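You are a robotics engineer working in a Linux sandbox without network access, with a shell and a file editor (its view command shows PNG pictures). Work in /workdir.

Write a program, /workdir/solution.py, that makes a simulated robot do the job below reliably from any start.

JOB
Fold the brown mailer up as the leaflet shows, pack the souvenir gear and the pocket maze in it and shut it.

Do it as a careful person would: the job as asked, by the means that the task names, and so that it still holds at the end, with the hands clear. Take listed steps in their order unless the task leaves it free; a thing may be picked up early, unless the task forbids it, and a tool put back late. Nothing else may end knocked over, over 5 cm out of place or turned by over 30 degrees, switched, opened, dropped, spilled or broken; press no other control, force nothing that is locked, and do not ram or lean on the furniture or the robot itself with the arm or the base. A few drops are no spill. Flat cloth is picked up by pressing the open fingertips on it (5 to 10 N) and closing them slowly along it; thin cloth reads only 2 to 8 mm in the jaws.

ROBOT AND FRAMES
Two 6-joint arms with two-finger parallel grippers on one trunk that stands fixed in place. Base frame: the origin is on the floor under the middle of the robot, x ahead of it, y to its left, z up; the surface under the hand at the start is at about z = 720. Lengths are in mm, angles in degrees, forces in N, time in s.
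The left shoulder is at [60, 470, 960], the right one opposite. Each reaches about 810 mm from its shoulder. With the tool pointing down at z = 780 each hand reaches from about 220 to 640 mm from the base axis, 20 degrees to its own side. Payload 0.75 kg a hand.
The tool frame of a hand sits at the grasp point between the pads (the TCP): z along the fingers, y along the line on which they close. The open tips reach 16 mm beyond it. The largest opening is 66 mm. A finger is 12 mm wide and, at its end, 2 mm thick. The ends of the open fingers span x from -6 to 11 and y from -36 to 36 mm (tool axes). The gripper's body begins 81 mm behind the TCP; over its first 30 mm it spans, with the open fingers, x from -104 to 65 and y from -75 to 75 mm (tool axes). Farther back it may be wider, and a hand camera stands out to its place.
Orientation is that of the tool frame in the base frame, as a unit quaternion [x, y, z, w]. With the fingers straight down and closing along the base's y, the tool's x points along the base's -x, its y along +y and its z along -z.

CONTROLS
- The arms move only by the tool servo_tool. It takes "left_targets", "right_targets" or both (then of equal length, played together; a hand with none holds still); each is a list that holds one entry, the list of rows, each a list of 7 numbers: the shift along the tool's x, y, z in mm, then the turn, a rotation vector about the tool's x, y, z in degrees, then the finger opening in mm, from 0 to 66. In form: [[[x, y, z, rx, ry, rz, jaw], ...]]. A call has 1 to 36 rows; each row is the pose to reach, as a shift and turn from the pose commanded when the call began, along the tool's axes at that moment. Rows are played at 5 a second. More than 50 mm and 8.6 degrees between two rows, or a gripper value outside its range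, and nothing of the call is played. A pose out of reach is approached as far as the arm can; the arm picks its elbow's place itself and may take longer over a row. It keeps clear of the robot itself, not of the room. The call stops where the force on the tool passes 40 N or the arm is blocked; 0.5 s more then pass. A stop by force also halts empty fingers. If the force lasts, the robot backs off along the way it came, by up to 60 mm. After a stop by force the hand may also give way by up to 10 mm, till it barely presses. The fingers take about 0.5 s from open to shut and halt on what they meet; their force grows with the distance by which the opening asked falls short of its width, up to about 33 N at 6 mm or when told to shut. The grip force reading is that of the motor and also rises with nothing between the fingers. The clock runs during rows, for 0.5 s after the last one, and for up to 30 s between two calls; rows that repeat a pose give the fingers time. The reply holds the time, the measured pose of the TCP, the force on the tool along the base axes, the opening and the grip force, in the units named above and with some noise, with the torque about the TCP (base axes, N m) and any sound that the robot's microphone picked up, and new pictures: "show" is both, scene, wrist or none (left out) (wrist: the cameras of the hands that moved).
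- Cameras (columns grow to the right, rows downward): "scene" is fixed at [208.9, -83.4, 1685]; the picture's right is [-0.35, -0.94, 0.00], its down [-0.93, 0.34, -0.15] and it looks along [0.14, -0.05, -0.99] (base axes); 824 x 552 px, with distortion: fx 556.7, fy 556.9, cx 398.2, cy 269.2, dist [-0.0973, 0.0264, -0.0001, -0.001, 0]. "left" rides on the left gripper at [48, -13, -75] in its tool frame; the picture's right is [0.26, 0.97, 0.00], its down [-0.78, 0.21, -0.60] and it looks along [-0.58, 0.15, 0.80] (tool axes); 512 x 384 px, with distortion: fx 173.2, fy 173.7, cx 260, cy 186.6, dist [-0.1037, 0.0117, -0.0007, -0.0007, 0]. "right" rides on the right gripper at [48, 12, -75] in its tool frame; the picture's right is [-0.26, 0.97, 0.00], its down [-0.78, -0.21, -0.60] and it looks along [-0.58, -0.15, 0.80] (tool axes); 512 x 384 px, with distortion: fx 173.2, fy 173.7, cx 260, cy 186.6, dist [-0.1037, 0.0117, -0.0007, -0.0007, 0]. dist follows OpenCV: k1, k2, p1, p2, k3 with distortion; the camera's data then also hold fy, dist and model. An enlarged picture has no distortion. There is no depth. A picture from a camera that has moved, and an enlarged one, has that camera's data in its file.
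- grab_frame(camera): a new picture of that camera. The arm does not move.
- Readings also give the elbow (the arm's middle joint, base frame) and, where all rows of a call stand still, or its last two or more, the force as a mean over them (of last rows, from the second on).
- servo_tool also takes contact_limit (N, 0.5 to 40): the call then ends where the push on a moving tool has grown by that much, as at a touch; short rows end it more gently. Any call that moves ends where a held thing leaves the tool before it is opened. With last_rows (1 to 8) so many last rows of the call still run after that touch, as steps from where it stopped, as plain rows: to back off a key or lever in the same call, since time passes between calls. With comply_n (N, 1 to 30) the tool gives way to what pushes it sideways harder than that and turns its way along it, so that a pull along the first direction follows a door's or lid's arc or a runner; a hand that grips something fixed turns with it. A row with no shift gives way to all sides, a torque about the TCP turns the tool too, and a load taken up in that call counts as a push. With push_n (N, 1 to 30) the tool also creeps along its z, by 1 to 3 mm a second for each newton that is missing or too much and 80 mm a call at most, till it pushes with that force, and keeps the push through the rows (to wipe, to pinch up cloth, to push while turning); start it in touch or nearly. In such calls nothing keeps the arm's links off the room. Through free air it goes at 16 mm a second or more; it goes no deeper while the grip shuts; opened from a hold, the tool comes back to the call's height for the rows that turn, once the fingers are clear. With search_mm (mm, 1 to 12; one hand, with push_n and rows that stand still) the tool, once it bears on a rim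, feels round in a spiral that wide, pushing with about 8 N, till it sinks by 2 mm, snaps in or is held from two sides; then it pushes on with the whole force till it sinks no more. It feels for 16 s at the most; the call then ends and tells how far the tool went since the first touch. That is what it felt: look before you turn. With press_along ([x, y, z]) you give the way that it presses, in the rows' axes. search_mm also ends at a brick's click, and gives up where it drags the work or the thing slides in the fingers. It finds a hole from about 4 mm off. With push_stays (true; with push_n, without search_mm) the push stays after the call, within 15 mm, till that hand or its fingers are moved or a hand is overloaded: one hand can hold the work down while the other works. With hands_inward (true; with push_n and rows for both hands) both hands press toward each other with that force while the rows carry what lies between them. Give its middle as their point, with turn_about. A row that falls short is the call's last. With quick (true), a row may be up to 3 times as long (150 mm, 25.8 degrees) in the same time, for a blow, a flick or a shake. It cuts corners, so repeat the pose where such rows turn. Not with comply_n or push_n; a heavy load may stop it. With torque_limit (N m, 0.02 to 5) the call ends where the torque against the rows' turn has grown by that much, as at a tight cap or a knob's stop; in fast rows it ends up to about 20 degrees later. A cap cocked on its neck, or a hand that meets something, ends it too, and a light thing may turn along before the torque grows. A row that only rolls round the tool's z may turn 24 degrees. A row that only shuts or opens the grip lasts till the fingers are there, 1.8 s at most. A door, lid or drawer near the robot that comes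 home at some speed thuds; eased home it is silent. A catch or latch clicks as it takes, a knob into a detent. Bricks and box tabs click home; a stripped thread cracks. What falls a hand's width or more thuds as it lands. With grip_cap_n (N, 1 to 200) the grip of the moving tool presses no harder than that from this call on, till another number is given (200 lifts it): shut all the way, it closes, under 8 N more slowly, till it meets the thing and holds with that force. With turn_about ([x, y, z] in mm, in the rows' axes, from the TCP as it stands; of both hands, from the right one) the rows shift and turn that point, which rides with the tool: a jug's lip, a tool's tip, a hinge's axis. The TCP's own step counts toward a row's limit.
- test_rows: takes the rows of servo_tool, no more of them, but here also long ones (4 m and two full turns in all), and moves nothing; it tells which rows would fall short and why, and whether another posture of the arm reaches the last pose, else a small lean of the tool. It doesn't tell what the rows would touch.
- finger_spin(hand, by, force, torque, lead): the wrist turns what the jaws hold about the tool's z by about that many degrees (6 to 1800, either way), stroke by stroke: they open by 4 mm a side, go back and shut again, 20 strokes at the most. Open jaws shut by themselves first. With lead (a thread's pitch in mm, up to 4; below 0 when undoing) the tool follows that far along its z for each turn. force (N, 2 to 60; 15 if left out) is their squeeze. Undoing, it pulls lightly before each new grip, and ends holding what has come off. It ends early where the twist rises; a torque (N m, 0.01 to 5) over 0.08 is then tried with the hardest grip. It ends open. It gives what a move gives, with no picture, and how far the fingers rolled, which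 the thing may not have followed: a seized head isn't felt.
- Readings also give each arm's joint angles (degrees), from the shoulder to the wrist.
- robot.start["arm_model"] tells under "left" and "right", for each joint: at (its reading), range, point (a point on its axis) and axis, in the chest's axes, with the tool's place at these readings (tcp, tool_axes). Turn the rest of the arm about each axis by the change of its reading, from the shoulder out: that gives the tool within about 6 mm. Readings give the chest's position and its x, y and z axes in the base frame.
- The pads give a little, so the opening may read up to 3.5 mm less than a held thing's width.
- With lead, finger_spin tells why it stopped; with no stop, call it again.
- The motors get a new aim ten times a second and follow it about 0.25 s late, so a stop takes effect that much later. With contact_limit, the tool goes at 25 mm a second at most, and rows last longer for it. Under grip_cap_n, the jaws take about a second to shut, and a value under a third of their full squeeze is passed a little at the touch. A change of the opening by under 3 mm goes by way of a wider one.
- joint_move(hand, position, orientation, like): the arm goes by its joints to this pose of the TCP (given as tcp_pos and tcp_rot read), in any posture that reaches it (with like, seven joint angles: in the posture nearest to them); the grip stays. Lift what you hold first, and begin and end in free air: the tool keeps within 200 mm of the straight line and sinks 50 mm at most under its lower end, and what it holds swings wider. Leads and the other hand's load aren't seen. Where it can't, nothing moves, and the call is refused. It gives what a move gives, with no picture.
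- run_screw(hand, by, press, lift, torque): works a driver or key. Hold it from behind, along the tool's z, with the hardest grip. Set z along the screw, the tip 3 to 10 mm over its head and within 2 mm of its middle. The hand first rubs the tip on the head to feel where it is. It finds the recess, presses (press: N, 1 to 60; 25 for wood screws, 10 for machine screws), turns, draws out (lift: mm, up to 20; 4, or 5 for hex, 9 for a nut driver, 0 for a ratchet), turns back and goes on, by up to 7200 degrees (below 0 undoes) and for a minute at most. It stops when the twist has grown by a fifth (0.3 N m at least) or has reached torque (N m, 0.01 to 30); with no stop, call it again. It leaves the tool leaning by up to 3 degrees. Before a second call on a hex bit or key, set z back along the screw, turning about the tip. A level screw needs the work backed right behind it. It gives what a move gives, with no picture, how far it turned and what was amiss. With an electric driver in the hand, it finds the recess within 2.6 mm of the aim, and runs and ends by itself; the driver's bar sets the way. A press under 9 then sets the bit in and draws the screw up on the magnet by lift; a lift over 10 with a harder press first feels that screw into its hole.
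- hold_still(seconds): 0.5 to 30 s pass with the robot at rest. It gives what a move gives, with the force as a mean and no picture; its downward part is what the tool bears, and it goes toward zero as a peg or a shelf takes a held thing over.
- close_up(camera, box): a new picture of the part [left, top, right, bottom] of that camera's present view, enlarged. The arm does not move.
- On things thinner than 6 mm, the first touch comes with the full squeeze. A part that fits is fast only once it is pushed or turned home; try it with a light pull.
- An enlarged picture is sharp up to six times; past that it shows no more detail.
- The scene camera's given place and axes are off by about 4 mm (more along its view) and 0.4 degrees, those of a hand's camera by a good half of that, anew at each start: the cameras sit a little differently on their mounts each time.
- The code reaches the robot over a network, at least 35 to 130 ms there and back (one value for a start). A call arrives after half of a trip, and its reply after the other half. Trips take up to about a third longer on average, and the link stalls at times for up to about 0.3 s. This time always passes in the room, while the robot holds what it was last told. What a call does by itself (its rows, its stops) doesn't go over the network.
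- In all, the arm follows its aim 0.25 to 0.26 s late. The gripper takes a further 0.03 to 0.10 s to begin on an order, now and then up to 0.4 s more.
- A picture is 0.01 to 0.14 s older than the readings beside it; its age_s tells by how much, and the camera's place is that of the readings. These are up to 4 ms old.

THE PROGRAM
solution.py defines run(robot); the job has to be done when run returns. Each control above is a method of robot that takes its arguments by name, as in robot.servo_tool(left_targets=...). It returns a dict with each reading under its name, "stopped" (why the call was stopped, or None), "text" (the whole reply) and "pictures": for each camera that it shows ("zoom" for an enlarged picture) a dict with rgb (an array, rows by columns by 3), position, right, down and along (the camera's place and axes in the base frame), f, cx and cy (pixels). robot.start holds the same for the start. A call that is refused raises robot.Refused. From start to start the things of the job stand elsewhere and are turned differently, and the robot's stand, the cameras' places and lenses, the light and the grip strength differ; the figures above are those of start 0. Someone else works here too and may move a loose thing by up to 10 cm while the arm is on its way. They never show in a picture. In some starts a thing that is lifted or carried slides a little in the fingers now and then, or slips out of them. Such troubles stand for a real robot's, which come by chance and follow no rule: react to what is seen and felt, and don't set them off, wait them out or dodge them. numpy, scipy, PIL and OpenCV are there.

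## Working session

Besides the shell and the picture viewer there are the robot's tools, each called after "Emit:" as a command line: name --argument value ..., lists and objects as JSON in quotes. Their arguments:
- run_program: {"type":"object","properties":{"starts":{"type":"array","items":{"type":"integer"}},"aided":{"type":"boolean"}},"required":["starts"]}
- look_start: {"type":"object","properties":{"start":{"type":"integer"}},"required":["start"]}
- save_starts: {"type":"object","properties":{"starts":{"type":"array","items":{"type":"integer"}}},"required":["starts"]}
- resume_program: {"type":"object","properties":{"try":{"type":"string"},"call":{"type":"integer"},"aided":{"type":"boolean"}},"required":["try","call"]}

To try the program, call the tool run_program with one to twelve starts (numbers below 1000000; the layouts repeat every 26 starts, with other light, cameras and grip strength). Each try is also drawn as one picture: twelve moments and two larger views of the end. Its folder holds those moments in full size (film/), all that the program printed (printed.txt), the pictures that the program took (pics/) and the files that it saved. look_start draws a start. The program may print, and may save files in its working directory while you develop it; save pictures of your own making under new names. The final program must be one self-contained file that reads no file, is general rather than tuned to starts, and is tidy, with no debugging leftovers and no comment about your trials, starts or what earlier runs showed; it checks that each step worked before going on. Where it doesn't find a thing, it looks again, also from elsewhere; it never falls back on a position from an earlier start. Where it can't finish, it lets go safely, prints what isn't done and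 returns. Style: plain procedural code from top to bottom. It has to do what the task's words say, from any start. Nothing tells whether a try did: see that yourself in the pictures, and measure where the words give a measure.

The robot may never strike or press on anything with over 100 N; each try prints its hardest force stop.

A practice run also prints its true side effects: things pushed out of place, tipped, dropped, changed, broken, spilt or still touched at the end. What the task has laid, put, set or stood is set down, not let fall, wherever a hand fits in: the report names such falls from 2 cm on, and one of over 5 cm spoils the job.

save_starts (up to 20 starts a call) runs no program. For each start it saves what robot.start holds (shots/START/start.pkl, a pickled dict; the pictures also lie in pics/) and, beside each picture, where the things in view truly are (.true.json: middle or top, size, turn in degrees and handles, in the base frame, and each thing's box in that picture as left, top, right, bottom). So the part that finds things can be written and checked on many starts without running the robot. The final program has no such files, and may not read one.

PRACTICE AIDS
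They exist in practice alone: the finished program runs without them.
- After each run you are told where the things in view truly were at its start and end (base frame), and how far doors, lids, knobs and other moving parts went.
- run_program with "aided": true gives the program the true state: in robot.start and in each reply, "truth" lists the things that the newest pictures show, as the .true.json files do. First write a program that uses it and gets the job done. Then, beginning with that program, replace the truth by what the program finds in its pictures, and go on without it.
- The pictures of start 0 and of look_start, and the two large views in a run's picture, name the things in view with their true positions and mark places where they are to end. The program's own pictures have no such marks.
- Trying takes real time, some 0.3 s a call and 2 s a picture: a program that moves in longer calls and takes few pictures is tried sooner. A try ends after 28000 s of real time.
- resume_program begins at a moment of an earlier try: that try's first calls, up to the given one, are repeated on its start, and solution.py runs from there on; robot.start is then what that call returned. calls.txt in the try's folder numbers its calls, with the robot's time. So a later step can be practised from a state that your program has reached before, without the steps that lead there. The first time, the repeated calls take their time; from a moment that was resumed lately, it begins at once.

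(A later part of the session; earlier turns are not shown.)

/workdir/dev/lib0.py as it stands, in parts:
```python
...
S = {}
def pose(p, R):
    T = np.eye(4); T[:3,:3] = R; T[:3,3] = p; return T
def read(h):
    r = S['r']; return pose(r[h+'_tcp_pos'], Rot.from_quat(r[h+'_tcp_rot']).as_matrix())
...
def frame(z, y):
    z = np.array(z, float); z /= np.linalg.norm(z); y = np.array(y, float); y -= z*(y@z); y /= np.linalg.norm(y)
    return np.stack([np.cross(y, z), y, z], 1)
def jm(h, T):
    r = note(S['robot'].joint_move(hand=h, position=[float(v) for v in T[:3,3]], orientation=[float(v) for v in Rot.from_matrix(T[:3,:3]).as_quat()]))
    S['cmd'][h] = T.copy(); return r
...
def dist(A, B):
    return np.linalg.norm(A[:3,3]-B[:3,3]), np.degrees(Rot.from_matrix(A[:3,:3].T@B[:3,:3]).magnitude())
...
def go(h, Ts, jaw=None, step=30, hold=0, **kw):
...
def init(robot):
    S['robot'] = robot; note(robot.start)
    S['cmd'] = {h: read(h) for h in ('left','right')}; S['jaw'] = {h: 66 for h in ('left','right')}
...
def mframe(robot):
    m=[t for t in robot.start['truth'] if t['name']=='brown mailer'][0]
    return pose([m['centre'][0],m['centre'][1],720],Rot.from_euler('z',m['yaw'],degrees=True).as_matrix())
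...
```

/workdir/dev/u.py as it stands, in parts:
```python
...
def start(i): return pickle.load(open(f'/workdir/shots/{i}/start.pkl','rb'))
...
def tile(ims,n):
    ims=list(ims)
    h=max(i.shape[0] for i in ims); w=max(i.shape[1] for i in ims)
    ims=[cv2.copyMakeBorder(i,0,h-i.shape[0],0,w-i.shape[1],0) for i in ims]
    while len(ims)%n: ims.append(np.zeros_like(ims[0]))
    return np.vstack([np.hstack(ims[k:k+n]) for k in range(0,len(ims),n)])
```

```bash
cd /workdir; cut -c1-200 runs/006_start8/printed.txt | head -9; cd dev; python3 -c "
from u import *
f=sorted(glob.glob('../runs/006_start8/pics/*zoom*.png'));g=sorted(glob.glob('../runs/006_start8/pics/*left*.png'))
cv2.imwrite('../pics/a.png',tile([cv2.resize(cv2.imread(x),(576,384)) for x in (f[0],f[5])]+[cv2.imread(x) for x in (g[1],g[-3])],2))
"
```

```text
 left t 2.2 pos [286.3 255.  855.3] err [ 0.6 -4.6  4.9] rot [-0.4 -0.4 -0.6] F [1.3, -0.6, 3.2] w 66.0 q [ 28.8  -1.7   0.  142.9  53.5  29.6  -7.4]
 right t 4.4 pos [334.3   2.7 841. ] err [ 3.3 -0.3  7.9] rot [ 0.1 -0.6 -0.1] F [0.4, 0.3, 1.7] w 0.0 q [50.9 33.9  0.  90.8 43.3 38.6 10.1]
 right t 6.2 pos [333.    3.6 759.5] err [2.  0.6 6.4] rot [ 0.2 -0.3 -0.1] F [-0.5, -1.1, 3.4] w 0.0 q [51.  43.9  0.  91.  54.3 32.  -3.1]
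 right t 8.0 pos [333.2   5.8 739.1] err [ 2.2  2.8 14. ] rot [ 0.8 -0.2  0.1] F [-6.4, -9.6, 13.0] w 0.0 q [51.  47.   0.  90.1 58.4 31.  -7.6]
 left t 9.8 pos [289.2 254.6 778.1] err [ 3.5 -5.   7.7] rot [-1.  -0.7  0. ] F [1.2, -0.2, 2.8] w 66.0 q [ 28.5  15.9   0.  144.7  93.4  23.6 -51. ]
 left t 11.4 pos [286.  257.5 752.6] err [ 0.3 -2.1  5.2] rot [-0.4 -0.3  0.1] F [-3.9, 1.1, 5.2] w 66.0 q [ 28.6  21.7   0.  144.8 105.3  24.1 -64. ]
STOP stopped in row 4 (left hand): the force on the tool passed its limit at 47 N (the readings are from after the stop); the commanded pose is now the measured one
(-220, -3) left t 13.0 pos [286.9 257.8 751.6] err [0. 0. 0.] rot [0. 0. 0.] F [-1.7, 2.0, 9.0] w 65.7 q [ 28.9  21.8   0.  144.5 105.1  23.3 -62.4]
[-230.     0.4    1.3]
```

View /workdir/pics/a.png

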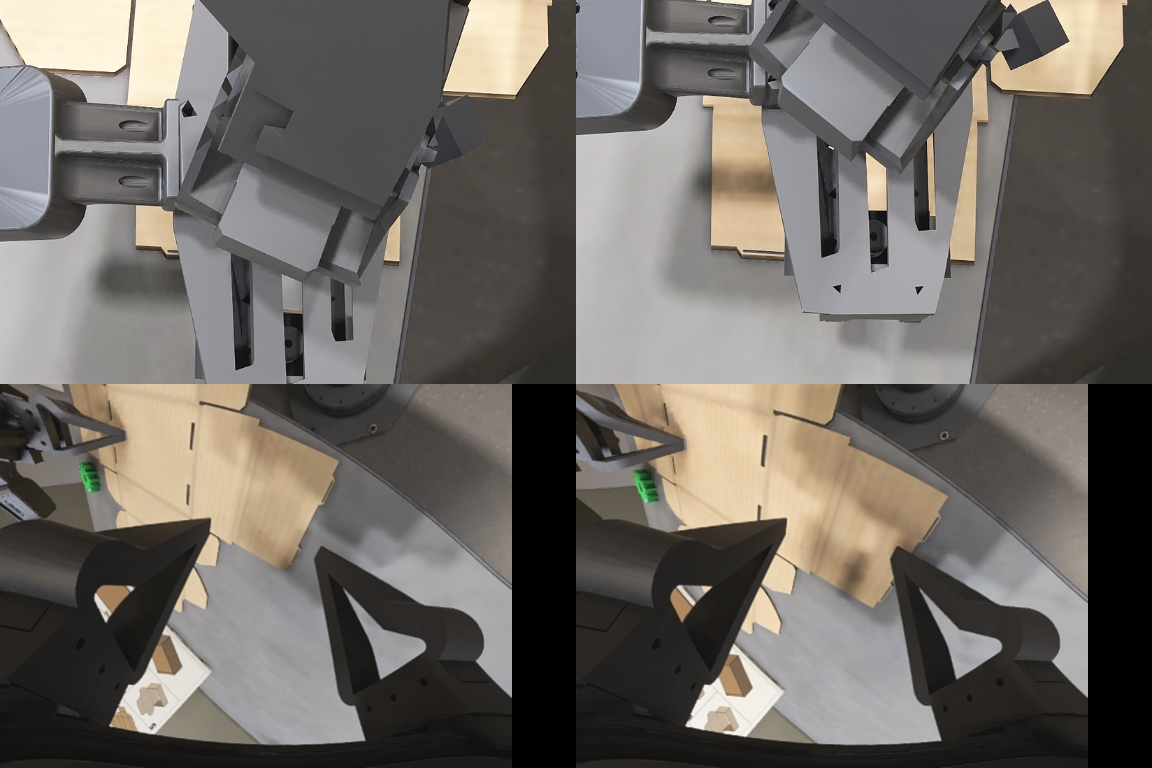

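```bash
cd /workdir; cat >> dev/lib0.py <<'EOF'
SIDE={'left':-1,'right':1}
def rx(a): c,s=np.cos(a),np.sin(a); return np.array([[1,0,0],[0,c,-s],[0,s,c]])
def ry(a): c,s=np.cos(a),np.sin(a); return np.array([[c,0,s],[0,1,0],[-s,0,c]])
def rz(a): c,s=np.cos(a),np.sin(a); return np.array([[c,-s,0],[s,c,0],[0,0,1]])
FL=np.array([[0,0,1],[0,1,0],[-1,0,0]],float)
def chain(h,q):
    q=np.radians(q); s=SIDE[h]; p0=np.array([60,-470.*s,960])
    R1=rz(s*q[0]); R2=R1@ry(q[1]); p2=p0+R2@[60,0,300]; R3=R2@ry(q[2]-np.pi/2); p3=p2+R3@[300,0,0]
    R4=R3@rx(s*q[3]); R5=R4@ry(q[4]); R6=R5@rx(s*q[5])
    return pose(p3+R6@[199.7,0,0],R6@FL),[p0,p0,p2,p3,p3,p3],[s*R1[:,2],R2[:,1],R3[:,1],s*R4[:,0],R5[:,1],s*R6[:,0]]
def fk(h,q): return chain(h,q)[0]
def jac(h,q):
    T,P,A=chain(h,q); return np.array([[*np.cross(a,T[:3,3]-p)/1000,*a] for p,a in zip(P,A)]).T
def ik(h,T,like):
    s=SIDE[h]; w=T[:3,3]-199.7*T[:3,2]-[60,-470.*s,960]
    q1=np.arctan2(w[1],w[0]); r=np.hypot(w[0],w[1]); d=np.hypot(r,w[2]); a=np.hypot(60,300)
    if d>a+299.9: return None
    e=np.arctan2(r,w[2])-np.arccos((a*a+d*d-300**2)/(2*a*d)); q2=e-np.arctan2(60,300)
    q3=np.arctan2(r-a*np.sin(e),w[2]-a*np.cos(e))-q2
    W=(rz(q1)@ry(q2+q3-np.pi/2)).T@T[:3,:3]@FL.T
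    best=None
    for g in (1,-1):
        q5=g*np.arccos(np.clip(W[0,0],-1,1)); q4=np.arctan2(g*W[1,0],-g*W[2,0]); q6=np.arctan2(g*W[0,1],g*W[0,2])
        q=np.degrees([s*q1,q2,q3,s*q4,q5,s*q6])
        if best is None or np.abs(q-like).sum()<np.abs(best-like).sum(): best=q
    return best
def joints(h): return np.delete(np.array(S['r'][h+'_joint angles']),2)
EOF
cat > dev/e4.py <<'EOF'
import pickle
def run(robot):
    init(robot); S['scene']=robot.start['pictures']['scene']
    M=mframe(robot); rng=np.random.default_rng(int(M[0,3])); log=[]
    D = frame([0,0,-1],[0,1,0])
    for h,o in (('left','right'),('right','left')):
        s=SIDE[h]
        jm(o,pose([300,400*s,950],D)); jm(h,pose([330,-200*s,950],D))
        n=0
        while n<22:
            R=Rot.from_euler('x',s*rng.uniform(0,50),degrees=True).as_matrix()@Rot.from_euler('y',rng.uniform(-25,15),degrees=True).as_matrix()@D@rz(np.radians(rng.uniform(-100,100)))
            T=pose([M[0,3]+rng.uniform(0,130),M[1,3]-s*rng.uniform(0,170),rng.uniform(790,850)],R)
            q=ik(h,T,joints(h))
            if q is None or q[2]<45 or q[4]<18 or abs(q[5])>150 or abs(q[3])>120: continue
            n+=1
            r=go(h,T,jaw=66,hold=1,show='wrist')
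            log.append(dict(h=h,cmd=S['cmd'][h].copy(),r={k:v for k,v in r.items() if k!='truth'},big=1))
            for k in range(4):
                T=S['cmd'][h].copy(); T[:3,3]+=rng.normal(size=3)*[8,8,6]
                r=go(h,T,step=5,hold=rng.integers(0,3),**({'show':'wrist'} if k==3 else {}))
                log.append(dict(h=h,cmd=S['cmd'][h].copy(),r={k:v for k,v in r.items() if k!='truth'},big=0))
    pickle.dump(log,open('log.pkl','wb'))
EOF
cat dev/lib0.py dev/e4.py > solution.py; cd dev; python3 -c "
from lib0 import *
from u import start
for i in range(3):
  init(type('R',(),{'start':start(i)}))
  for h in SIDE:
    print(dist(fk(h,joints(h)),read(h)), fk(h,joints(h))[:3,3]-read(h)[:3,3], ik(h,read(h),joints(h))-joints(h))
"
```

```text
(np.float64(0.31283017766196397), np.float64(0.09342806255336605)) [0.2 0.  0.2] [ 0.1 -0.1  0.3 -0.1 -0.2  0. ]
(np.float64(0.42302628088021854), np.float64(0.14337774038869117)) [ 0.3 -0.1 -0.3] [ 0.  -0.1  0.1  0.  -0.   0.1]
(np.float64(0.3431657373473239), np.float64(0.16261722805771517)) [ 0.3  0.2 -0.1] [ 0.1 -0.1  0.1 -0.1 -0.1  0.2]
(np.float64(0.7159561580417997), np.float64(0.05175805014637073)) [ 0.3 -0.6  0.3] [ 0.1 -0.   0.1  0.  -0.   0.1]
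(np.float64(0.9784259497433704), np.float64(0.11523987881408111)) [ 0.3 -0.9 -0.3] [-0.  -0.2  0.3 -0.  -0.1  0.1]
(np.float64(0.3959810112054168), np.float64(0.06371056060778987)) [0.3 0.3 0. ] [ 0.  -0.   0.1  0.   0.  -0. ]
```

Emit:
run_program --starts '[24,8]' --aided true

```text
start 24: the program ran to its end; ended at 367 s after 224 calls; force stops 0; side effects: none; picture: runs/007_start24/film.png
truly, at the start (base frame, mm): brown mailer middle [385.0, 130.0, 721.0], turned -87.0 degrees; souvenir gear middle [325.0, -133.0, 728.0], turned 99.0 degrees; brown mailer inside top [389.0, 130.0, 723.0], turned -87.0 degrees; pocket maze middle [504.0, -106.0, 728.0], turned 41.0 degrees; brown mailer front wall middle [303.0, 126.0, 721.0], turned to 0.0 degrees (shut 90.0, open 0.0); brown mailer right front ear middle [310.0, 18.0, 721.0], turned to -0.0 degrees (shut 90.0, open 0.0); brown mailer left front ear middle [299.0, 234.0, 721.0], turned to -0.0 degrees (shut 90.0, open 0.0); brown mailer right inner wall middle [394.0, -53.0, 721.0], turned to 0.0 degrees (shut 90.0, open 0.0); brown mailer right wall top middle [392.0, -21.0, 721.0], turned to 0.0 degrees (shut 90.0, open 0.0); brown mailer left outer wall middle [379.0, 248.0, 721.0], turned to -0.0 degrees (shut 90.0, open 0.0); brown mailer right outer wall middle [391.0, 12.0, 721.0], turned to -0.0 degrees (shut 90.0, open 0.0); brown mailer left wall top middle [377.0, 281.0, 721.0], turned to 0.0 degrees (shut 90.0, open 0.0); brown mailer back wall middle [467.0, 134.0, 721.0], turned to -0.0 degrees (shut 90.0, open 0.0); brown mailer left inner wall middle [376.0, 313.0, 721.0], turned to 0.0 degrees (shut 90.0, open 0.0); brown mailer left back ear middle [460.0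, 242.0, 721.0], turned to 0.0 degrees (shut 90.0, open 0.0); brown mailer right back ear middle [471.0, 26.0, 721.0], turned to 0.0 degrees (shut 90.0, open 0.0)
truly, at the end (base frame, mm): brown mailer middle [384.0, 130.0, 722.0], turned -87.0 degrees; souvenir gear middle [325.0, -133.0, 728.0], turned 99.0 degrees; brown mailer inside top [388.0, 130.0, 723.0], turned -87.0 degrees; pocket maze middle [504.0, -106.0, 728.0], turned 41.0 degrees; brown mailer right inner wall middle [394.0, -53.0, 722.0], turned to -0.0 degrees (shut 90.0, open 0.0); brown mailer right wall top middle [392.0, -21.0, 722.0], turned to -0.0 degrees (shut 90.0, open 0.0); brown mailer right back ear middle [470.0, 26.0, 721.0], turned to 0.0 degrees (shut 90.0, open 0.0); brown mailer right outer wall middle [390.0, 12.0, 722.0], turned to 0.0 degrees (shut 90.0, open 0.0); brown mailer right lid wing middle [552.0, 40.0, 722.0], turned to -0.0 degrees (shut 90.0, open 0.0); brown mailer back wall middle [467.0, 134.0, 722.0], turned to 0.0 degrees (shut 90.0, open 0.0); brown mailer lid middle [547.0, 138.0, 722.0], turned to 0.0 degrees (shut 90.0, open 0.0); brown mailer front wall middle [303.0, 126.0, 722.0], turned to -0.0 degrees (shut 90.0, open 0.0); brown mailer left inner wall middle [375.0, 313.0, 722.0], turned to -0.0 degrees (shut 90.0, open 0.0); brown mailer left wall top middle [377.0, 281.0, 722.0], turned to 0.0 degrees (shut 90.0, open 0.0); brown mailer left front ear middle [298.0, 234.0, 722.0], turned to -0.0 degrees (shut 90.0, open 0.0); brown mailer tuck flap middle [623.0, 142.0, 722.0], turned to -0.0 degrees (shut 90.0, open 0.0)
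truly, parts that move: brown mailer front wall turns from 90 (shut) to 0 (open) degrees: 0 at the start, 0 to 0 on the way, -0 at the end; brown mailer right front ear turns from 90 (shut) to 0 (open) degrees: -0 at the start, -0 to -0 on the way, -0 at the end; brown mailer left front ear turns from 90 (shut) to 0 (open) degrees: -0 at the start, -0 to -0 on the way, -0 at the end; brown mailer right inner wall turns from 90 (shut) to 0 (open) degrees: 0 at the start, 0 to 0 on the way, -0 at the end; brown mailer right wall top turns from 90 (shut) to 0 (open) degrees: 0 at the start, 0 to 0 on the way, -0 at the end; brown mailer left outer wall turns from 90 (shut) to 0 (open) degrees: -0 at the start, -0 to -0 on the way, -0 at the end; brown mailer right outer wall turns from 90 (shut) to 0 (open) degrees: -0 at the start, -0 to -0 on the way, 0 at the end; brown mailer left wall top turns from 90 (shut) to 0 (open) degrees: 0 at the start, 0 to 0 on the way, 0 at the end

start 8: the program ran to its end; ended at 370 s after 224 calls; force stops 0; side effects: none; picture: runs/007_start8/film.png
truly, at the start (base frame, mm): brown mailer middle [320.0, 51.0, 721.0], turned -80.0 degrees; souvenir gear middle [447.0, -124.0, 728.0], turned 79.0 degrees; brown mailer inside top [324.0, 51.0, 723.0], turned -80.0 degrees; pocket maze middle [601.0, -73.0, 728.0], turned 18.0 degrees; brown mailer right inner wall middle [351.0, -130.0, 721.0], turned to 0.0 degrees (shut 90.0, open 0.0); brown mailer right wall top middle [345.0, -98.0, 721.0], turned to 0.0 degrees (shut 90.0, open 0.0); brown mailer right outer wall middle [340.0, -66.0, 721.0], turned to -0.0 degrees (shut 90.0, open 0.0); brown mailer right back ear middle [418.0, -42.0, 721.0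], turned to 0.0 degrees (shut 90.0, open 0.0); brown mailer right front ear middle [259.0, -69.0, 721.0], turned to -0.0 degrees (shut 90.0, open 0.0); brown mailer right lid wing middle [497.0, -19.0, 721.0], turned to 0.0 degrees (shut 90.0, open 0.0); brown mailer left outer wall middle [301.0, 167.0, 721.0], turned to -0.0 degrees (shut 90.0, open 0.0); brown mailer back wall middle [401.0, 64.0, 721.0], turned to -0.0 degrees (shut 90.0, open 0.0); brown mailer left back ear middle [382.0, 171.0, 721.0], turned to 0.0 degrees (shut 90.0, open 0.0); brown mailer left wall top middle [295.0, 200.0, 721.0], turned to 0.0 degrees (shut 90.0, open 0.0); brown mailer front wall middle [240.0, 37.0, 721.0], turned to -0.0 degrees (shut 90.0, open 0.0); brown mailer left front ear middle [223.0, 144.0, 721.0], turned to -0.0 degrees (shut 90.0, open 0.0)
truly, at the end (base frame, mm): brown mailer middle [320.0, 51.0, 721.0], turned -80.0 degrees; souvenir gear middle [447.0, -124.0, 728.0], turned 79.0 degrees; brown mailer inside top [324.0, 51.0, 723.0], turned -80.0 degrees; pocket maze middle [601.0, -73.0, 728.0], turned 18.0 degrees; brown mailer right back ear middle [418.0, -42.0, 721.0], turned to 0.0 degrees (shut 90.0, open 0.0); brown mailer right outer wall middle [340.0, -66.0, 721.0], turned to -0.0 degrees (shut 90.0, open 0.0); brown mailer right wall top middle [345.0, -98.0, 721.0], turned to 0.0 degrees (shut 90.0, open 0.0); brown mailer right lid wing middle [497.0, -19.0, 721.0], turned to 0.0 degrees (shut 90.0, open 0.0); brown mailer right inner wall middle [351.0, -130.0, 721.0], turned to 0.0 degrees (shut 90.0, open 0.0); brown mailer back wall middle [401.0, 64.0, 721.0], turned to -0.0 degrees (shut 90.0, open 0.0); brown mailer lid middle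 [480.0, 78.0, 721.0], turned to -0.0 degrees (shut 90.0, open 0.0); brown mailer right front ear middle [259.0, -69.0, 721.0], turned to -0.0 degrees (shut 90.0, open 0.0); brown mailer front wall middle [240.0, 37.0, 721.0], turned to -0.0 degrees (shut 90.0, open 0.0); brown mailer tuck flap middle [556.0, 91.0, 721.0], turned to -0.0 degrees (shut 90.0, open 0.0); brown mailer left back ear middle [382.0, 171.0, 721.0], turned to 0.0 degrees (shut 90.0, open 0.0); brown mailer left lid wing middle [464.0, 175.0, 721.0], turned to 0.0 degrees (shut 90.0, open 0.0)
truly, parts that move: brown mailer right inner wall turns from 90 (shut) to 0 (open) degrees: 0 at the start, 0 to 0 on the way, 0 at the end; brown mailer right wall top turns from 90 (shut) to 0 (open) degrees: 0 at the start, 0 to 0 on the way, 0 at the end; brown mailer right outer wall turns from 90 (shut) to 0 (open) degrees: -0 at the start, -0 to -0 on the way, -0 at the end; brown mailer right back ear turns from 90 (shut) to 0 (open) degrees: 0 at the start, 0 to 0 on the way, 0 at the end; brown mailer right front ear turns from 90 (shut) to 0 (open) degrees: -0 at the start, -0 to -0 on the way, -0 at the end; brown mailer right lid wing turns from 90 (shut) to 0 (open) degrees: 0 at the start, 0 to 0 on the way, 0 at the end; brown mailer left outer wall turns from 90 (shut) to 0 (open) degrees: -0 at the start, -0 to -0 on the way, -0 at the end; brown mailer back wall turns from 90 (shut) to 0 (open) degrees: -0 at the start, -0 to -0 on the way, -0 at the end
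```

```bash
cd /workdir/dev; ls ../runs/007_start8; cat > t2.py <<'EOF'
from lib0 import *
import pickle
from PIL import Image
np.set_printoptions(precision=2)
import cv2
ims=[]
for run in ('007_start24','007_start8'):
  L=pickle.load(open(f'../runs/{run}/log.pkl','rb'))
  for h in SIDE:
    l=[e for e in L if e['h']==h]
    Q=[];C=[];TA=[]
    for e in l:
        S['r']=e['r']; q=joints(h); q=ik(h,read(h),q)*.3+q*.7; c=ik(h,e['cmd'],q)
        if c is None: c=q*np.nan
        Q.append(q);C.append(c);TA.append(jac(h,q).T@np.r_[e['r'][h+'_contact_force'],e['r'][h+'_moment']])
    Q=np.array(Q);C=np.array(C);TA=np.array(TA);E=C-Q;dQ=np.vstack([np.zeros(6),np.diff(Q,axis=0)])
    row=[]
    for j in range(6):
        ok=np.isfinite(E[:,j])&(np.abs(E[:,j])<5)
        A=np.stack([np.radians(E[:,j]),np.ones(len(E))],1)[ok]; k=np.linalg.lstsq(A,TA[ok,j],rcond=None)[0]
        up=ok&(dQ[:,j]>.25);dn=ok&(dQ[:,j]<-.25)
        print(run,h,j,'kp %.1f off %.2f res %.2f'%(k[0],k[1],np.std(A@k-TA[ok,j])),'up %.2f+-%.2f dn %.2f+-%.2f'%(E[up,j].mean(),E[up,j].std(),E[dn,j].mean(),E[dn,j].std()),ok.sum())
        im=np.full((200,300,3),255,np.uint8); cv2.line(im,(150,0),(150,200),(0,0,0));cv2.line(im,(0,100),(300,100),(0,0,0))
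        for y in (60,140):cv2.line(im,(0,y),(300,y),(200,200,200))
        for a,b,e in zip(dQ[ok,j],E[ok,j],np.array(l)[ok]): cv2.circle(im,(int(150+np.clip(a,-4.8,4.8)*30),int(100-b*40)),2,(255,0,0) if e['big'] else (0,0,255),-1)
        row.append(im)
    ims.append(np.hstack(row))
cv2.imwrite('../pics/a.png',np.vstack(ims))
EOF
python3 t2.py
```

```text
calls.txt
film
film.png
log.pkl
pics
printed.txt
solution.py
007_start24 left 0 kp -73.0 off 0.03 res 0.56 up 0.11+-0.09 dn -0.20+-0.07 110
007_start24 left 1 kp -19.6 off -0.16 res 0.92 up -0.24+-0.10 dn -2.08+-0.72 110
007_start24 left 2 kp -246.4 off -0.63 res 0.79 up 0.28+-0.25 dn -0.69+-0.15 110
007_start24 left 3 kp 11.8 off -0.08 res 0.28 up 0.37+-0.33 dn 0.03+-0.29 110
007_start24 left 4 kp 72.7 off 0.09 res 1.18 up 0.26+-0.22 dn -0.28+-0.26 110
007_start24 left 5 kp 0.4 off 0.00 res 0.03 up 0.07+-0.31 dn -0.28+-0.29 110
007_start24 right 0 kp -58.9 off -0.01 res 0.82 up 0.14+-0.07 dn -0.14+-0.06 110
007_start24 right 1 kp -5.9 off 0.61 res 1.18 up -0.41+-0.13 dn -2.96+-0.61 110
007_start24 right 2 kp -280.8 off -1.37 res 1.09 up 0.16+-0.25 dn -0.83+-0.27 110
007_start24 right 3 kp 4.2 off -0.01 res 0.17 up 0.25+-0.29 dn 0.03+-0.32 110
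007_start24 right 4 kp 206.7 off 0.33 res 1.53 up 0.23+-0.22 dn -0.31+-0.22 110
007_start24 right 5 kp 1.2 off -0.00 res 0.04 up 0.13+-0.38 dn -0.22+-0.24 110
007_start8 left 0 kp -72.8 off 0.01 res 0.62 up 0.18+-0.05 dn -0.15+-0.08 110
007_start8 left 1 kp -32.9 off -0.34 res 0.77 up -0.23+-0.14 dn -2.17+-0.37 110
007_start8 left 2 kp -246.7 off -1.13 res 0.94 up 0.13+-0.18 dn -0.68+-0.18 110
007_start8 left 3 kp 3.1 off -0.02 res 0.28 up 0.27+-0.49 dn -0.02+-0.37 110
007_start8 left 4 kp 39.7 off -0.10 res 1.18 up 0.14+-0.19 dn -0.20+-0.23 110
007_start8 left 5 kp -0.2 off -0.01 res 0.04 up 0.13+-0.37 dn -0.23+-0.44 110
007_start8 right 0 kp -27.4 off 0.12 res 0.68 up 0.11+-0.07 dn -0.15+-0.07 110
007_start8 right 1 kp 3.8 off 0.66 res 1.13 up -0.42+-0.15 dn -2.70+-0.24 110
007_start8 right 2 kp -260.9 off -0.86 res 1.15 up 0.25+-0.22 dn -0.87+-0.25 110
007_start8 right 3 kp 10.4 off -0.04 res 0.19 up 0.28+-0.21 dn -0.02+-0.29 110
007_start8 right 4 kp 151.3 off 0.30 res 1.67 up 0.22+-0.25 dn -0.20+-0.22 110
007_start8 right 5 kp 0.9 off 0.00 res 0.03 up 0.19+-0.30 dn -0.32+-0.22 110
```

View /workdir/pics/a.png

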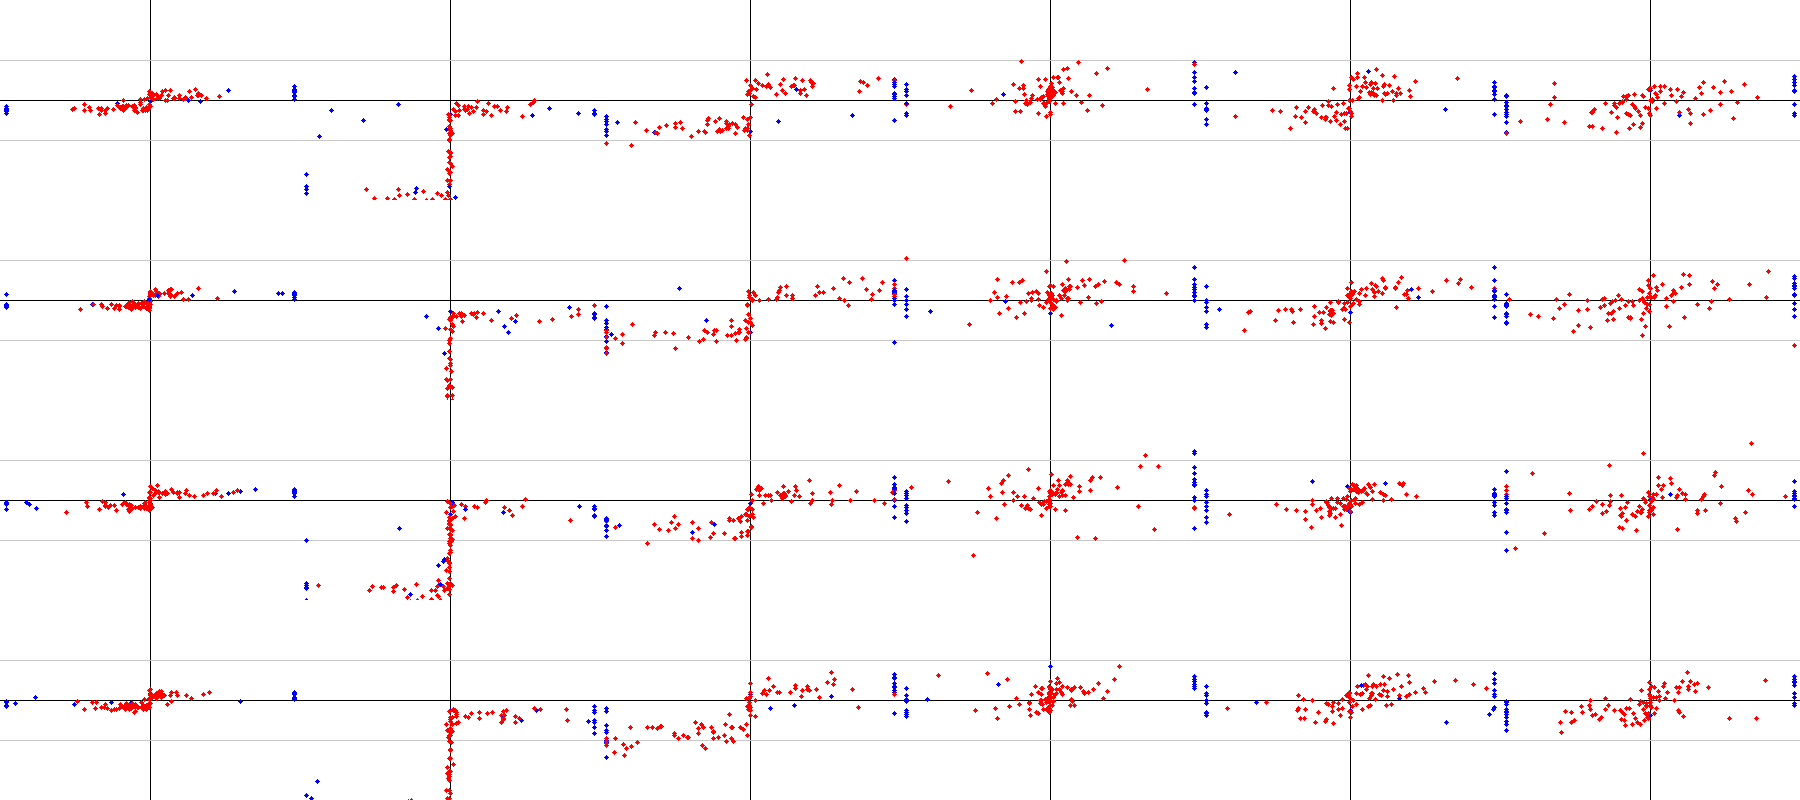

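```bash
cd /workdir/dev; cat > vis0.py <<'EOF'
from lib0 import *
HALF=[(0,-100.8),(5.5,-102.3),(9.5,-106.3),(11,-111.8),(85.8,-111.8),(85.8,-109.7),(108,-108.3),(133.1,-94),(133.1,-59.8),(128.8,-55.5),(86,-55.5),(94,-54.3),(147.8,-54.3),(148.3,-50.2),(210.6,-47),(210.6,-38),(213.9,-35.4),(213.9,-19.6),(210.6,-17),(210.6,17),(213.9,19.6),(213.9,35.4),(210.6,38),(210.6,47),(148.3,50.2),(147.8,54.3),(94,54.3),(86,55.5),(128.8,55.5),(133.1,59.8),(133.1,94),(108,108.3),(85.8,109.7),(85.8,112.2),(78,112.2),(78,114.1),(85,115.1),(93,118.4),(102,124.6),(110.7,133.6),(120.2,146),(127,157.5),(127,188.6),(78,206.8),(78,213.8),(72.5,213.8),(72.5,244.5),(70.9,252.7),(66.2,259.7),(59.2,264.4),(51,266),(0,266)]
OUT=np.array(HALF+[(-u,v) for u,v in HALF[-2:0:-1]],float)
SLOTS=[np.array([(a,b),(a,d),(c,d),(c,b)],float) for a,c in ((79.6,83.5),(-83.5,-79.6)) for b,d in ((17,38.1),(-38.1,-17))]
def samples(polys,step=4):
    P=[];T=[]
    for poly in polys:
        for a,b in zip(poly,np.roll(poly,-1,0)):
            L=np.linalg.norm(b-a)
            if L<6 or (53<abs(a[1])<56 and 53<abs(b[1])<56 and max(abs(a[0]),abs(b[0]))<130): continue
            for f in (np.arange(int(L/step))+.5)/int(L/step):
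                p=a+(b-a)*f
                if 53<abs(p[1])<56 and abs(p[0])<132: continue
                P.append([*p,2.4]);T.append([*(b-a)/L,0])
    return np.array(P),np.array(T)
EP,ET=samples([OUT]+SLOTS)
EN=np.stack([ET[:,1],-ET[:,0],0*ET[:,0]],1)
def campose(p): return pose(p['position'],np.stack([p['right'],p['down'],p['along']],1))
def prj(p,C,P):
    d=(P-C[:3,3])@C[:3,:3]; z=np.maximum(d[...,2],1e-3); x=d[...,0]/z; y=d[...,1]/z
    if 'dist' in p:
        k1,k2,p1,p2,k3=p['dist']; r=np.minimum(x*x+y*y,9); g=1+k1*r+k2*r*r+k3*r**3
        x,y=x*g+2*p1*x*y+p2*(r+2*x*x), y*g+p1*(r+2*y*y)+2*p2*x*y
    return np.stack([p['cx']+p['f']*x,p['cy']+p.get('fy',p['f'])*y],-1)
def bump(C,x): return C@pose(x[:3],Rot.from_rotvec(np.radians(x[3:])).as_matrix())
def look(im,uv): return cv2.remap(im,uv[...,0].astype(np.float32),uv[...,1].astype(np.float32),cv2.INTER_LINEAR,borderValue=(np.nan,)*4)
def fitcam(p,C0,draw=None):
    rgb=p['rgb'].astype(np.float32); L=np.log(rgb+8); card=L[...,0]-L[...,2]; lum=rgb.mean(2)
    dark=cv2.dilate((cv2.blur(lum,(7,7))<0.3*np.percentile(lum,85)).astype(np.uint8),np.ones((9,9)))>0
    f=np.clip((rgb[...,0]-rgb[...,2])/(lum+40),0,.4); f[dark]=np.nan
    C=C0.copy()
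    g=cv2.GaussianBlur(np.nan_to_num(f),(0,0),1.5); g[dark]=np.nan
    best=-1e9
    for a in np.arange(-7,7.1,1):
        for b in np.arange(-7,7.1,1):
          for c in (-4,-2,0,2,4):
            Ck=bump(C0,np.array([0,0,0,a,b,c])); s=np.nansum(look(g,prj(p,Ck,EP-3*EN)[None])-look(g,prj(p,Ck,EP+3*EN)[None]))
            if s>best: best=s;C=Ck
    f=cv2.GaussianBlur(rgb[...,0]-.75*rgb[...,2],(0,0),.7); f[dark]=np.nan
    for rad in (8,6,4,3,2,2):
        uv=prj(p,C,EP); t=prj(p,C,EP+ET)-uv; t/=np.linalg.norm(t,axis=1)[:,None]+1e-9; n=np.stack([t[:,1],-t[:,0]],1); n*=np.sign(((prj(p,C,EP+EN)-uv)*n).sum(1))[:,None]
        s=np.arange(-rad,rad+.01,.25); pr=look(f,uv[:,None]+n[:,None]*(s[None,:,None]-.6))-look(f,uv[:,None]+n[:,None]*(s[None,:,None]+.6))
        ok=np.isfinite(pr).all(1); pr=np.nan_to_num(pr); k=pr.argmax(1); ok&=(pr.max(1)>5)&(k>0)&(k<len(s)-1)
        d=s[k]; J=np.stack([((prj(p,bump(C,e*.01),EP)-uv)*n).sum(1)/.01 for e in np.eye(6)],1)
        x=np.zeros(6); W=np.diag([1/15]*3+[1/5]*3)
        for it in range(6):
            w=ok/(1+((d-J@x)/(rad/5))**2); H=(J.T*w)@J/.25+W@W; x=np.linalg.solve(H,(J.T*w)@d/.25)
        C=bump(C,x)
    e=np.abs(d-J@x); 
    if draw is not None:
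        for q,o,ee in zip(prj(p,C,EP),ok,e):
            if np.abs(q).max()<2000: cv2.circle(draw,tuple(np.round(q).astype(int)),1,((0,255,0) if ee<.7 else (0,0,255)) if o else (255,0,0),-1)
        for q in prj(p,C0,EP)[::2]:
            if np.abs(q).max()<2000: cv2.circle(draw,tuple(np.round(q).astype(int)),0,(255,255,0),-1)
    return C,int((ok&(e<.7)).sum()),int(ok.sum()),H
EOF
cat > t3.py <<'EOF'
from vis0 import *
import pickle
from u import tile
ims=[];out={}
for run,M in (('007_start24',pose([384.6,130,720],rz(np.radians(-87)))),('007_start8',pose([320,51,720],rz(np.radians(-80))))):
  L=pickle.load(open(f'../runs/{run}/log.pkl','rb'))
  for h in SIDE:
    out[run,h]=[]
    for e in L:
        if e['h']!=h or h not in e['r']['pictures']: continue
        p=e['r']['pictures'][h]; S['r']=e['r']; C0=np.linalg.inv(M)@campose(p); im=p['rgb'][:,:,::-1].copy()
        C,g,n,H=fitcam(p,C0,im); ims.append(im)
        T=read(h); Tt=M@C@np.linalg.inv(campose(p))@T
        out[run,h].append(dict(q=joints(h),T=T,Tt=Tt,g=g,n=n,H=H,C=M@C,C0=campose(p),cmd=e['cmd']))
        if len(out[run,h])<13: print(run,h,g,n,joints(h),'d',Tt[:3,3]-T[:3,3],'r',Rot.from_matrix(Tt[:3,:3]@T[:3,:3].T).as_rotvec(degrees=True),'sd',np.sqrt(np.diag(np.linalg.inv(H)))[:3])
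pickle.dump(out,open('cal.pkl','wb'))
cv2.imwrite('../pics/a.png',tile(ims[::20][:9],3))
EOF
python3 t3.py
```

```text
007_start24 left 184 187 [15.8 29.3 95.1 19.1 52.5 70. ] d [-0.8  1.4  1.1] r [-2.1 -0.5  2.3] sd [0.2 0.3 0.2]
007_start24 left 179 186 [14.5 29.3 96.2 19.6 51.  68.1] d [-0.6  1.7  1. ] r [-2.  -0.6  2.4] sd [0.2 0.3 0.3]
007_start24 left 233 240 [ 25.8  29.5  97.7   2.3  54.2 -27.6] d [0.7 1.3 0.4] r [-2.2  0.1  2.1] sd [0.2 0.2 0.1]
007_start24 left 227 231 [ 23.7  29.7  97.2   2.   53.4 -29.8] d [0.8 1.6 0.3] r [-2.1 -0.   2.1] sd [0.2 0.2 0.2]
007_start24 left 195 200 [ 25.   22.  113.5  -2.9  28.3 -36.2] d [1.1 3.8 0.9] r [-2.  -0.1  2.3] sd [0.2 0.2 0.2]
007_start24 left 179 179 [ 25.4  23.9 106.   -2.8  33.1 -36.2] d [1.  3.7 0.6] r [-2.1 -0.2  2.1] sd [0.3 0.4 0.2]
007_start24 left 188 192 [  8.   29.8 114.9  68.8  44.   -5.5] d [2.9 6.6 0. ] r [-0.7 -0.4  3.3] sd [0.2 0.2 0.1]
007_start24 left 197 200 [  5.8  25.5 120.2  66.9  45.8  -4.9] d [3.  6.3 0.4] r [-0.7 -0.4  3.3] sd [0.2 0.2 0.2]
007_start24 left 193 208 [ 19.9  29.8 108.9  43.5  37.2  -3.9] d [2.8 5.2 0.8] r [-1.2 -0.4  3. ] sd [0.1 0.2 0.1]
007_start24 left 192 209 [ 22.8  30.7 106.4  41.5  37.2   1.3] d [2.9 4.8 1. ] r [-1.3 -0.3  2.9] sd [0.1 0.2 0.1]
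007_start24 left 244 255 [  12.2   29.   123.7   99.3   37.8 -130.5] d [ 5.9 11.1 -0.9] r [-0.1  0.2  3.2] sd [0.1 0.2 0.2]
007_start24 left 254 262 [  10.7   29.2  126.    99.6   38.9 -132.7] d [ 5.2 11.1 -1. ] r [0.  0.1 3.3] sd [0.1 0.2 0.2]
007_start24 right 215 223 [54.1 36.9 94.  -7.4 23.6 29.8] d [-0.6  6.  -0.7] r [-1.1 -0.5 -0.6] sd [0.2 0.2 0.1]
007_start24 right 205 208 [52.7 37.6 92.7 -5.4 25.3 26.1] d [-0.3  5.6 -0.9] r [-1.1 -0.5 -0.6] sd [0.2 0.2 0.1]
007_start24 right 164 173 [ 57.   56.7  52.6  -3.4  27.3 101.2] d [-0.7  3.5 -2.6] r [-1.  -0.  -0.9] sd [0.3 0.3 0.2]
007_start24 right 148 152 [53.5 53.8 60.6  1.6 24.2 93.9] d [-1.2  3.9 -2.8] r [-1.2  0.2 -0.7] sd [0.5 0.3 0.3]
007_start24 right 165 166 [48.4 53.1 58.3 -4.3 56.8 12. ] d [ 2.7  4.3 -1.3] r [-1.7 -1.3 -1.6] sd [0.2 0.2 0.2]
007_start24 right 133 134 [48.4 62.7 36.8 -3.9 66.6 11.2] d [ 2.3  4.2 -1.5] r [-1.7 -1.4 -2.2] sd [0.2 0.3 0.2]
007_start24 right 284 296 [ 53.7  55.   50.3   3.7  76.3 -45.3] d [ 0.1  2.4 -2.2] r [-2.5 -1.9 -1.8] sd [0.2 0.2 0.1]
007_start24 right 293 308 [ 54.8  48.7  58.    3.7  72.9 -45. ] d [ 0.2  2.4 -1.8] r [-2.4 -1.7 -1.8] sd [0.2 0.2 0.1]
007_start24 right 215 231 [ 52.9  45.9  73.6  19.5  27.9 -39.8] d [-4.9  5.8 -3.1] r [-1.3  0.3 -0.4] sd [0.2 0.1 0.1]
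007_start24 right 228 239 [ 52.1  41.   81.2  22.1  25.8 -42.8] d [-4.8  5.7 -2.9] r [-1.2  0.4 -0.2] sd [0.2 0.2 0.1]
007_start24 right 181 189 [53.5 49.2 65.4 20.7 28.1 72.7] d [-1.4  3.3 -3.7] r [-1.6  0.4 -0.6] sd [0.3 0.3 0.1]
007_start24 right 212 225 [53.4 45.4 74.5 23.8 24.9 69.3] d [-1.7  3.3 -4.2] r [-1.5  0.5 -0.4] sd [0.3 0.2 0.1]
007_start8 left 202 210 [ 33.   34.7 103.2  63.6  40.2  41.2] d [10.4  5.3  5.6] r [-1.3 -1.9  3.1] sd [0.2 0.2 0.1]
007_start8 left 209 213 [ 31.6  36.9 102.4  63.3  40.7  40.2] d [10.6  5.5  5.2] r [-1.3 -2.   3.2] sd [0.1 0.2 0.1]
007_start8 left 271 291 [ 34.2  23.5 121.6  78.2  40.6  66.5] d [11.1  6.2  2.7] r [-0.6 -1.9  3.3] sd [0.2 0.2 0.2]
007_start8 left 281 305 [ 36.6  20.8 122.3  77.7  39.7  69.6] d [10.6  5.7  3.1] r [-0.6 -1.8  3.3] sd [0.2 0.3 0.2]
007_start8 left 230 241 [ 40.1  22.6 109.9  43.6  39.7  35.1] d [ 6.9 -0.5  6.8] r [-2.2 -1.5  2.7] sd [0.3 0.2 0.1]
007_start8 left 220 234 [ 40.2  24.7 107.   43.1  40.   35.1] d [ 7.1 -0.1  6.8] r [-2.3 -1.5  2.6] sd [0.3 0.2 0.1]
007_start8 left 212 225 [ 43.2  24.8 116.9  56.1  26.1  -1.5] d [6.8 1.4 5.7] r [-1.5 -1.8  3. ] sd [0.2 0.2 0.1]
007_start8 left 214 218 [ 46.3  27.3 116.8  57.4  24.2  -0.3] d [7.3 1.2 5.2] r [-1.4 -1.8  3.1] sd [0.2 0.1 0.1]
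007_start8 left 234 247 [34.8 44.  76.8 42.4 57.5 69.6] d [8.4 1.7 7.4] r [-2.8 -1.5  2.3] sd [0.2 0.3 0.1]
007_start8 left 232 250 [36.  50.5 64.3 40.2 61.1 75.4] d [8.1 1.5 8. ] r [-3.  -1.3  2. ] sd [0.2 0.3 0.1]
007_start8 left 264 276 [ 38.2  29.3 114.5  76.4  38.7  23.1] d [11.7  4.3  4.3] r [-0.9 -1.9  3.4] sd [0.2 0.2 0.1]
007_start8 left 239 244 [ 39.9  29.7 111.8  76.3  37.8  24.9] d [11.9  4.8  4.9] r [-1.  -1.7  3.4] sd [0.2 0.3 0.1]
007_start8 right 287 312 [ 45.7  27.6 105.4  57.4  18.8  97. ] d [-3.9  2.7 -2. ] r [-0.7 -0.8  2.1] sd [0.2 0.2 0.1]
007_start8 right 294 315 [ 44.4  27.6 103.6  52.5  20.9 101.3] d [-3.5  2.6 -2. ] r [-0.7 -0.8  2.1] sd [0.2 0.3 0.2]
007_start8 right 202 220 [ 55.5  45.5  73.1  22.8  52.  -30.2] d [-0.8 -1.  -2.2] r [-1.  -1.3  1.7] sd [0.2 0.2 0.1]
007_start8 right 197 212 [ 55.7  47.5  72.1  23.1  51.1 -31. ] d [-0.7 -1.2 -2.3] r [-1.  -1.3  1.8] sd [0.2 0.2 0.1]
007_start8 right 166 167 [ 55.1  34.3  91.6 -15.4  48.   26. ] d [ 1.2  1.7 -0.1] r [-0.9 -1.2  1.9] sd [0.3 0.2 0.3]
007_start8 right 163 164 [ 53.5  33.4  90.4 -15.1  49.2  24.2] d [ 1.6  1.3 -0.1] r [-0.9 -1.2  1.8] sd [0.5 0.2 0.3]
007_start8 right 228 234 [ 44.4  35.2  91.1  20.3  35.1 -12.7] d [-1.3  0.6 -2.1] r [-1.2 -1.2  2. ] sd [0.2 0.2 0.2]
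007_start8 right 220 225 [ 43.2  34.4  92.5  20.5  36.4 -13.5] d [-1.   0.9 -2.2] r [-1.2 -1.   1.9] sd [0.2 0.2 0.2]
007_start8 right 212 222 [ 38.7  41.3  83.3  29.9  55.9 -61. ] d [-0.5 -0.4 -2.5] r [-1.3 -1.1  1.9] sd [0.2 0.2 0.1]
007_start8 right 230 247 [ 35.7  41.5  80.7  28.8  60.5 -61.4] d [-0.4  0.1 -2.9] r [-1.3 -1.   1.8] sd [0.2 0.2 0.1]
007_start8 right 172 175 [52.3 37.1 90.5 -0.6 28.4  9.7] d [-1.7  2.  -1.1] r [-0.9 -1.2  1.9] sd [0.2 0.2 0.1]
007_start8 right 181 185 [50.3 35.7 91.3  0.8 29.3  6.7] d [-1.   1.7 -1.2] r [-1.  -1.2  1.8] sd [0.2 0.2 0.2]
```

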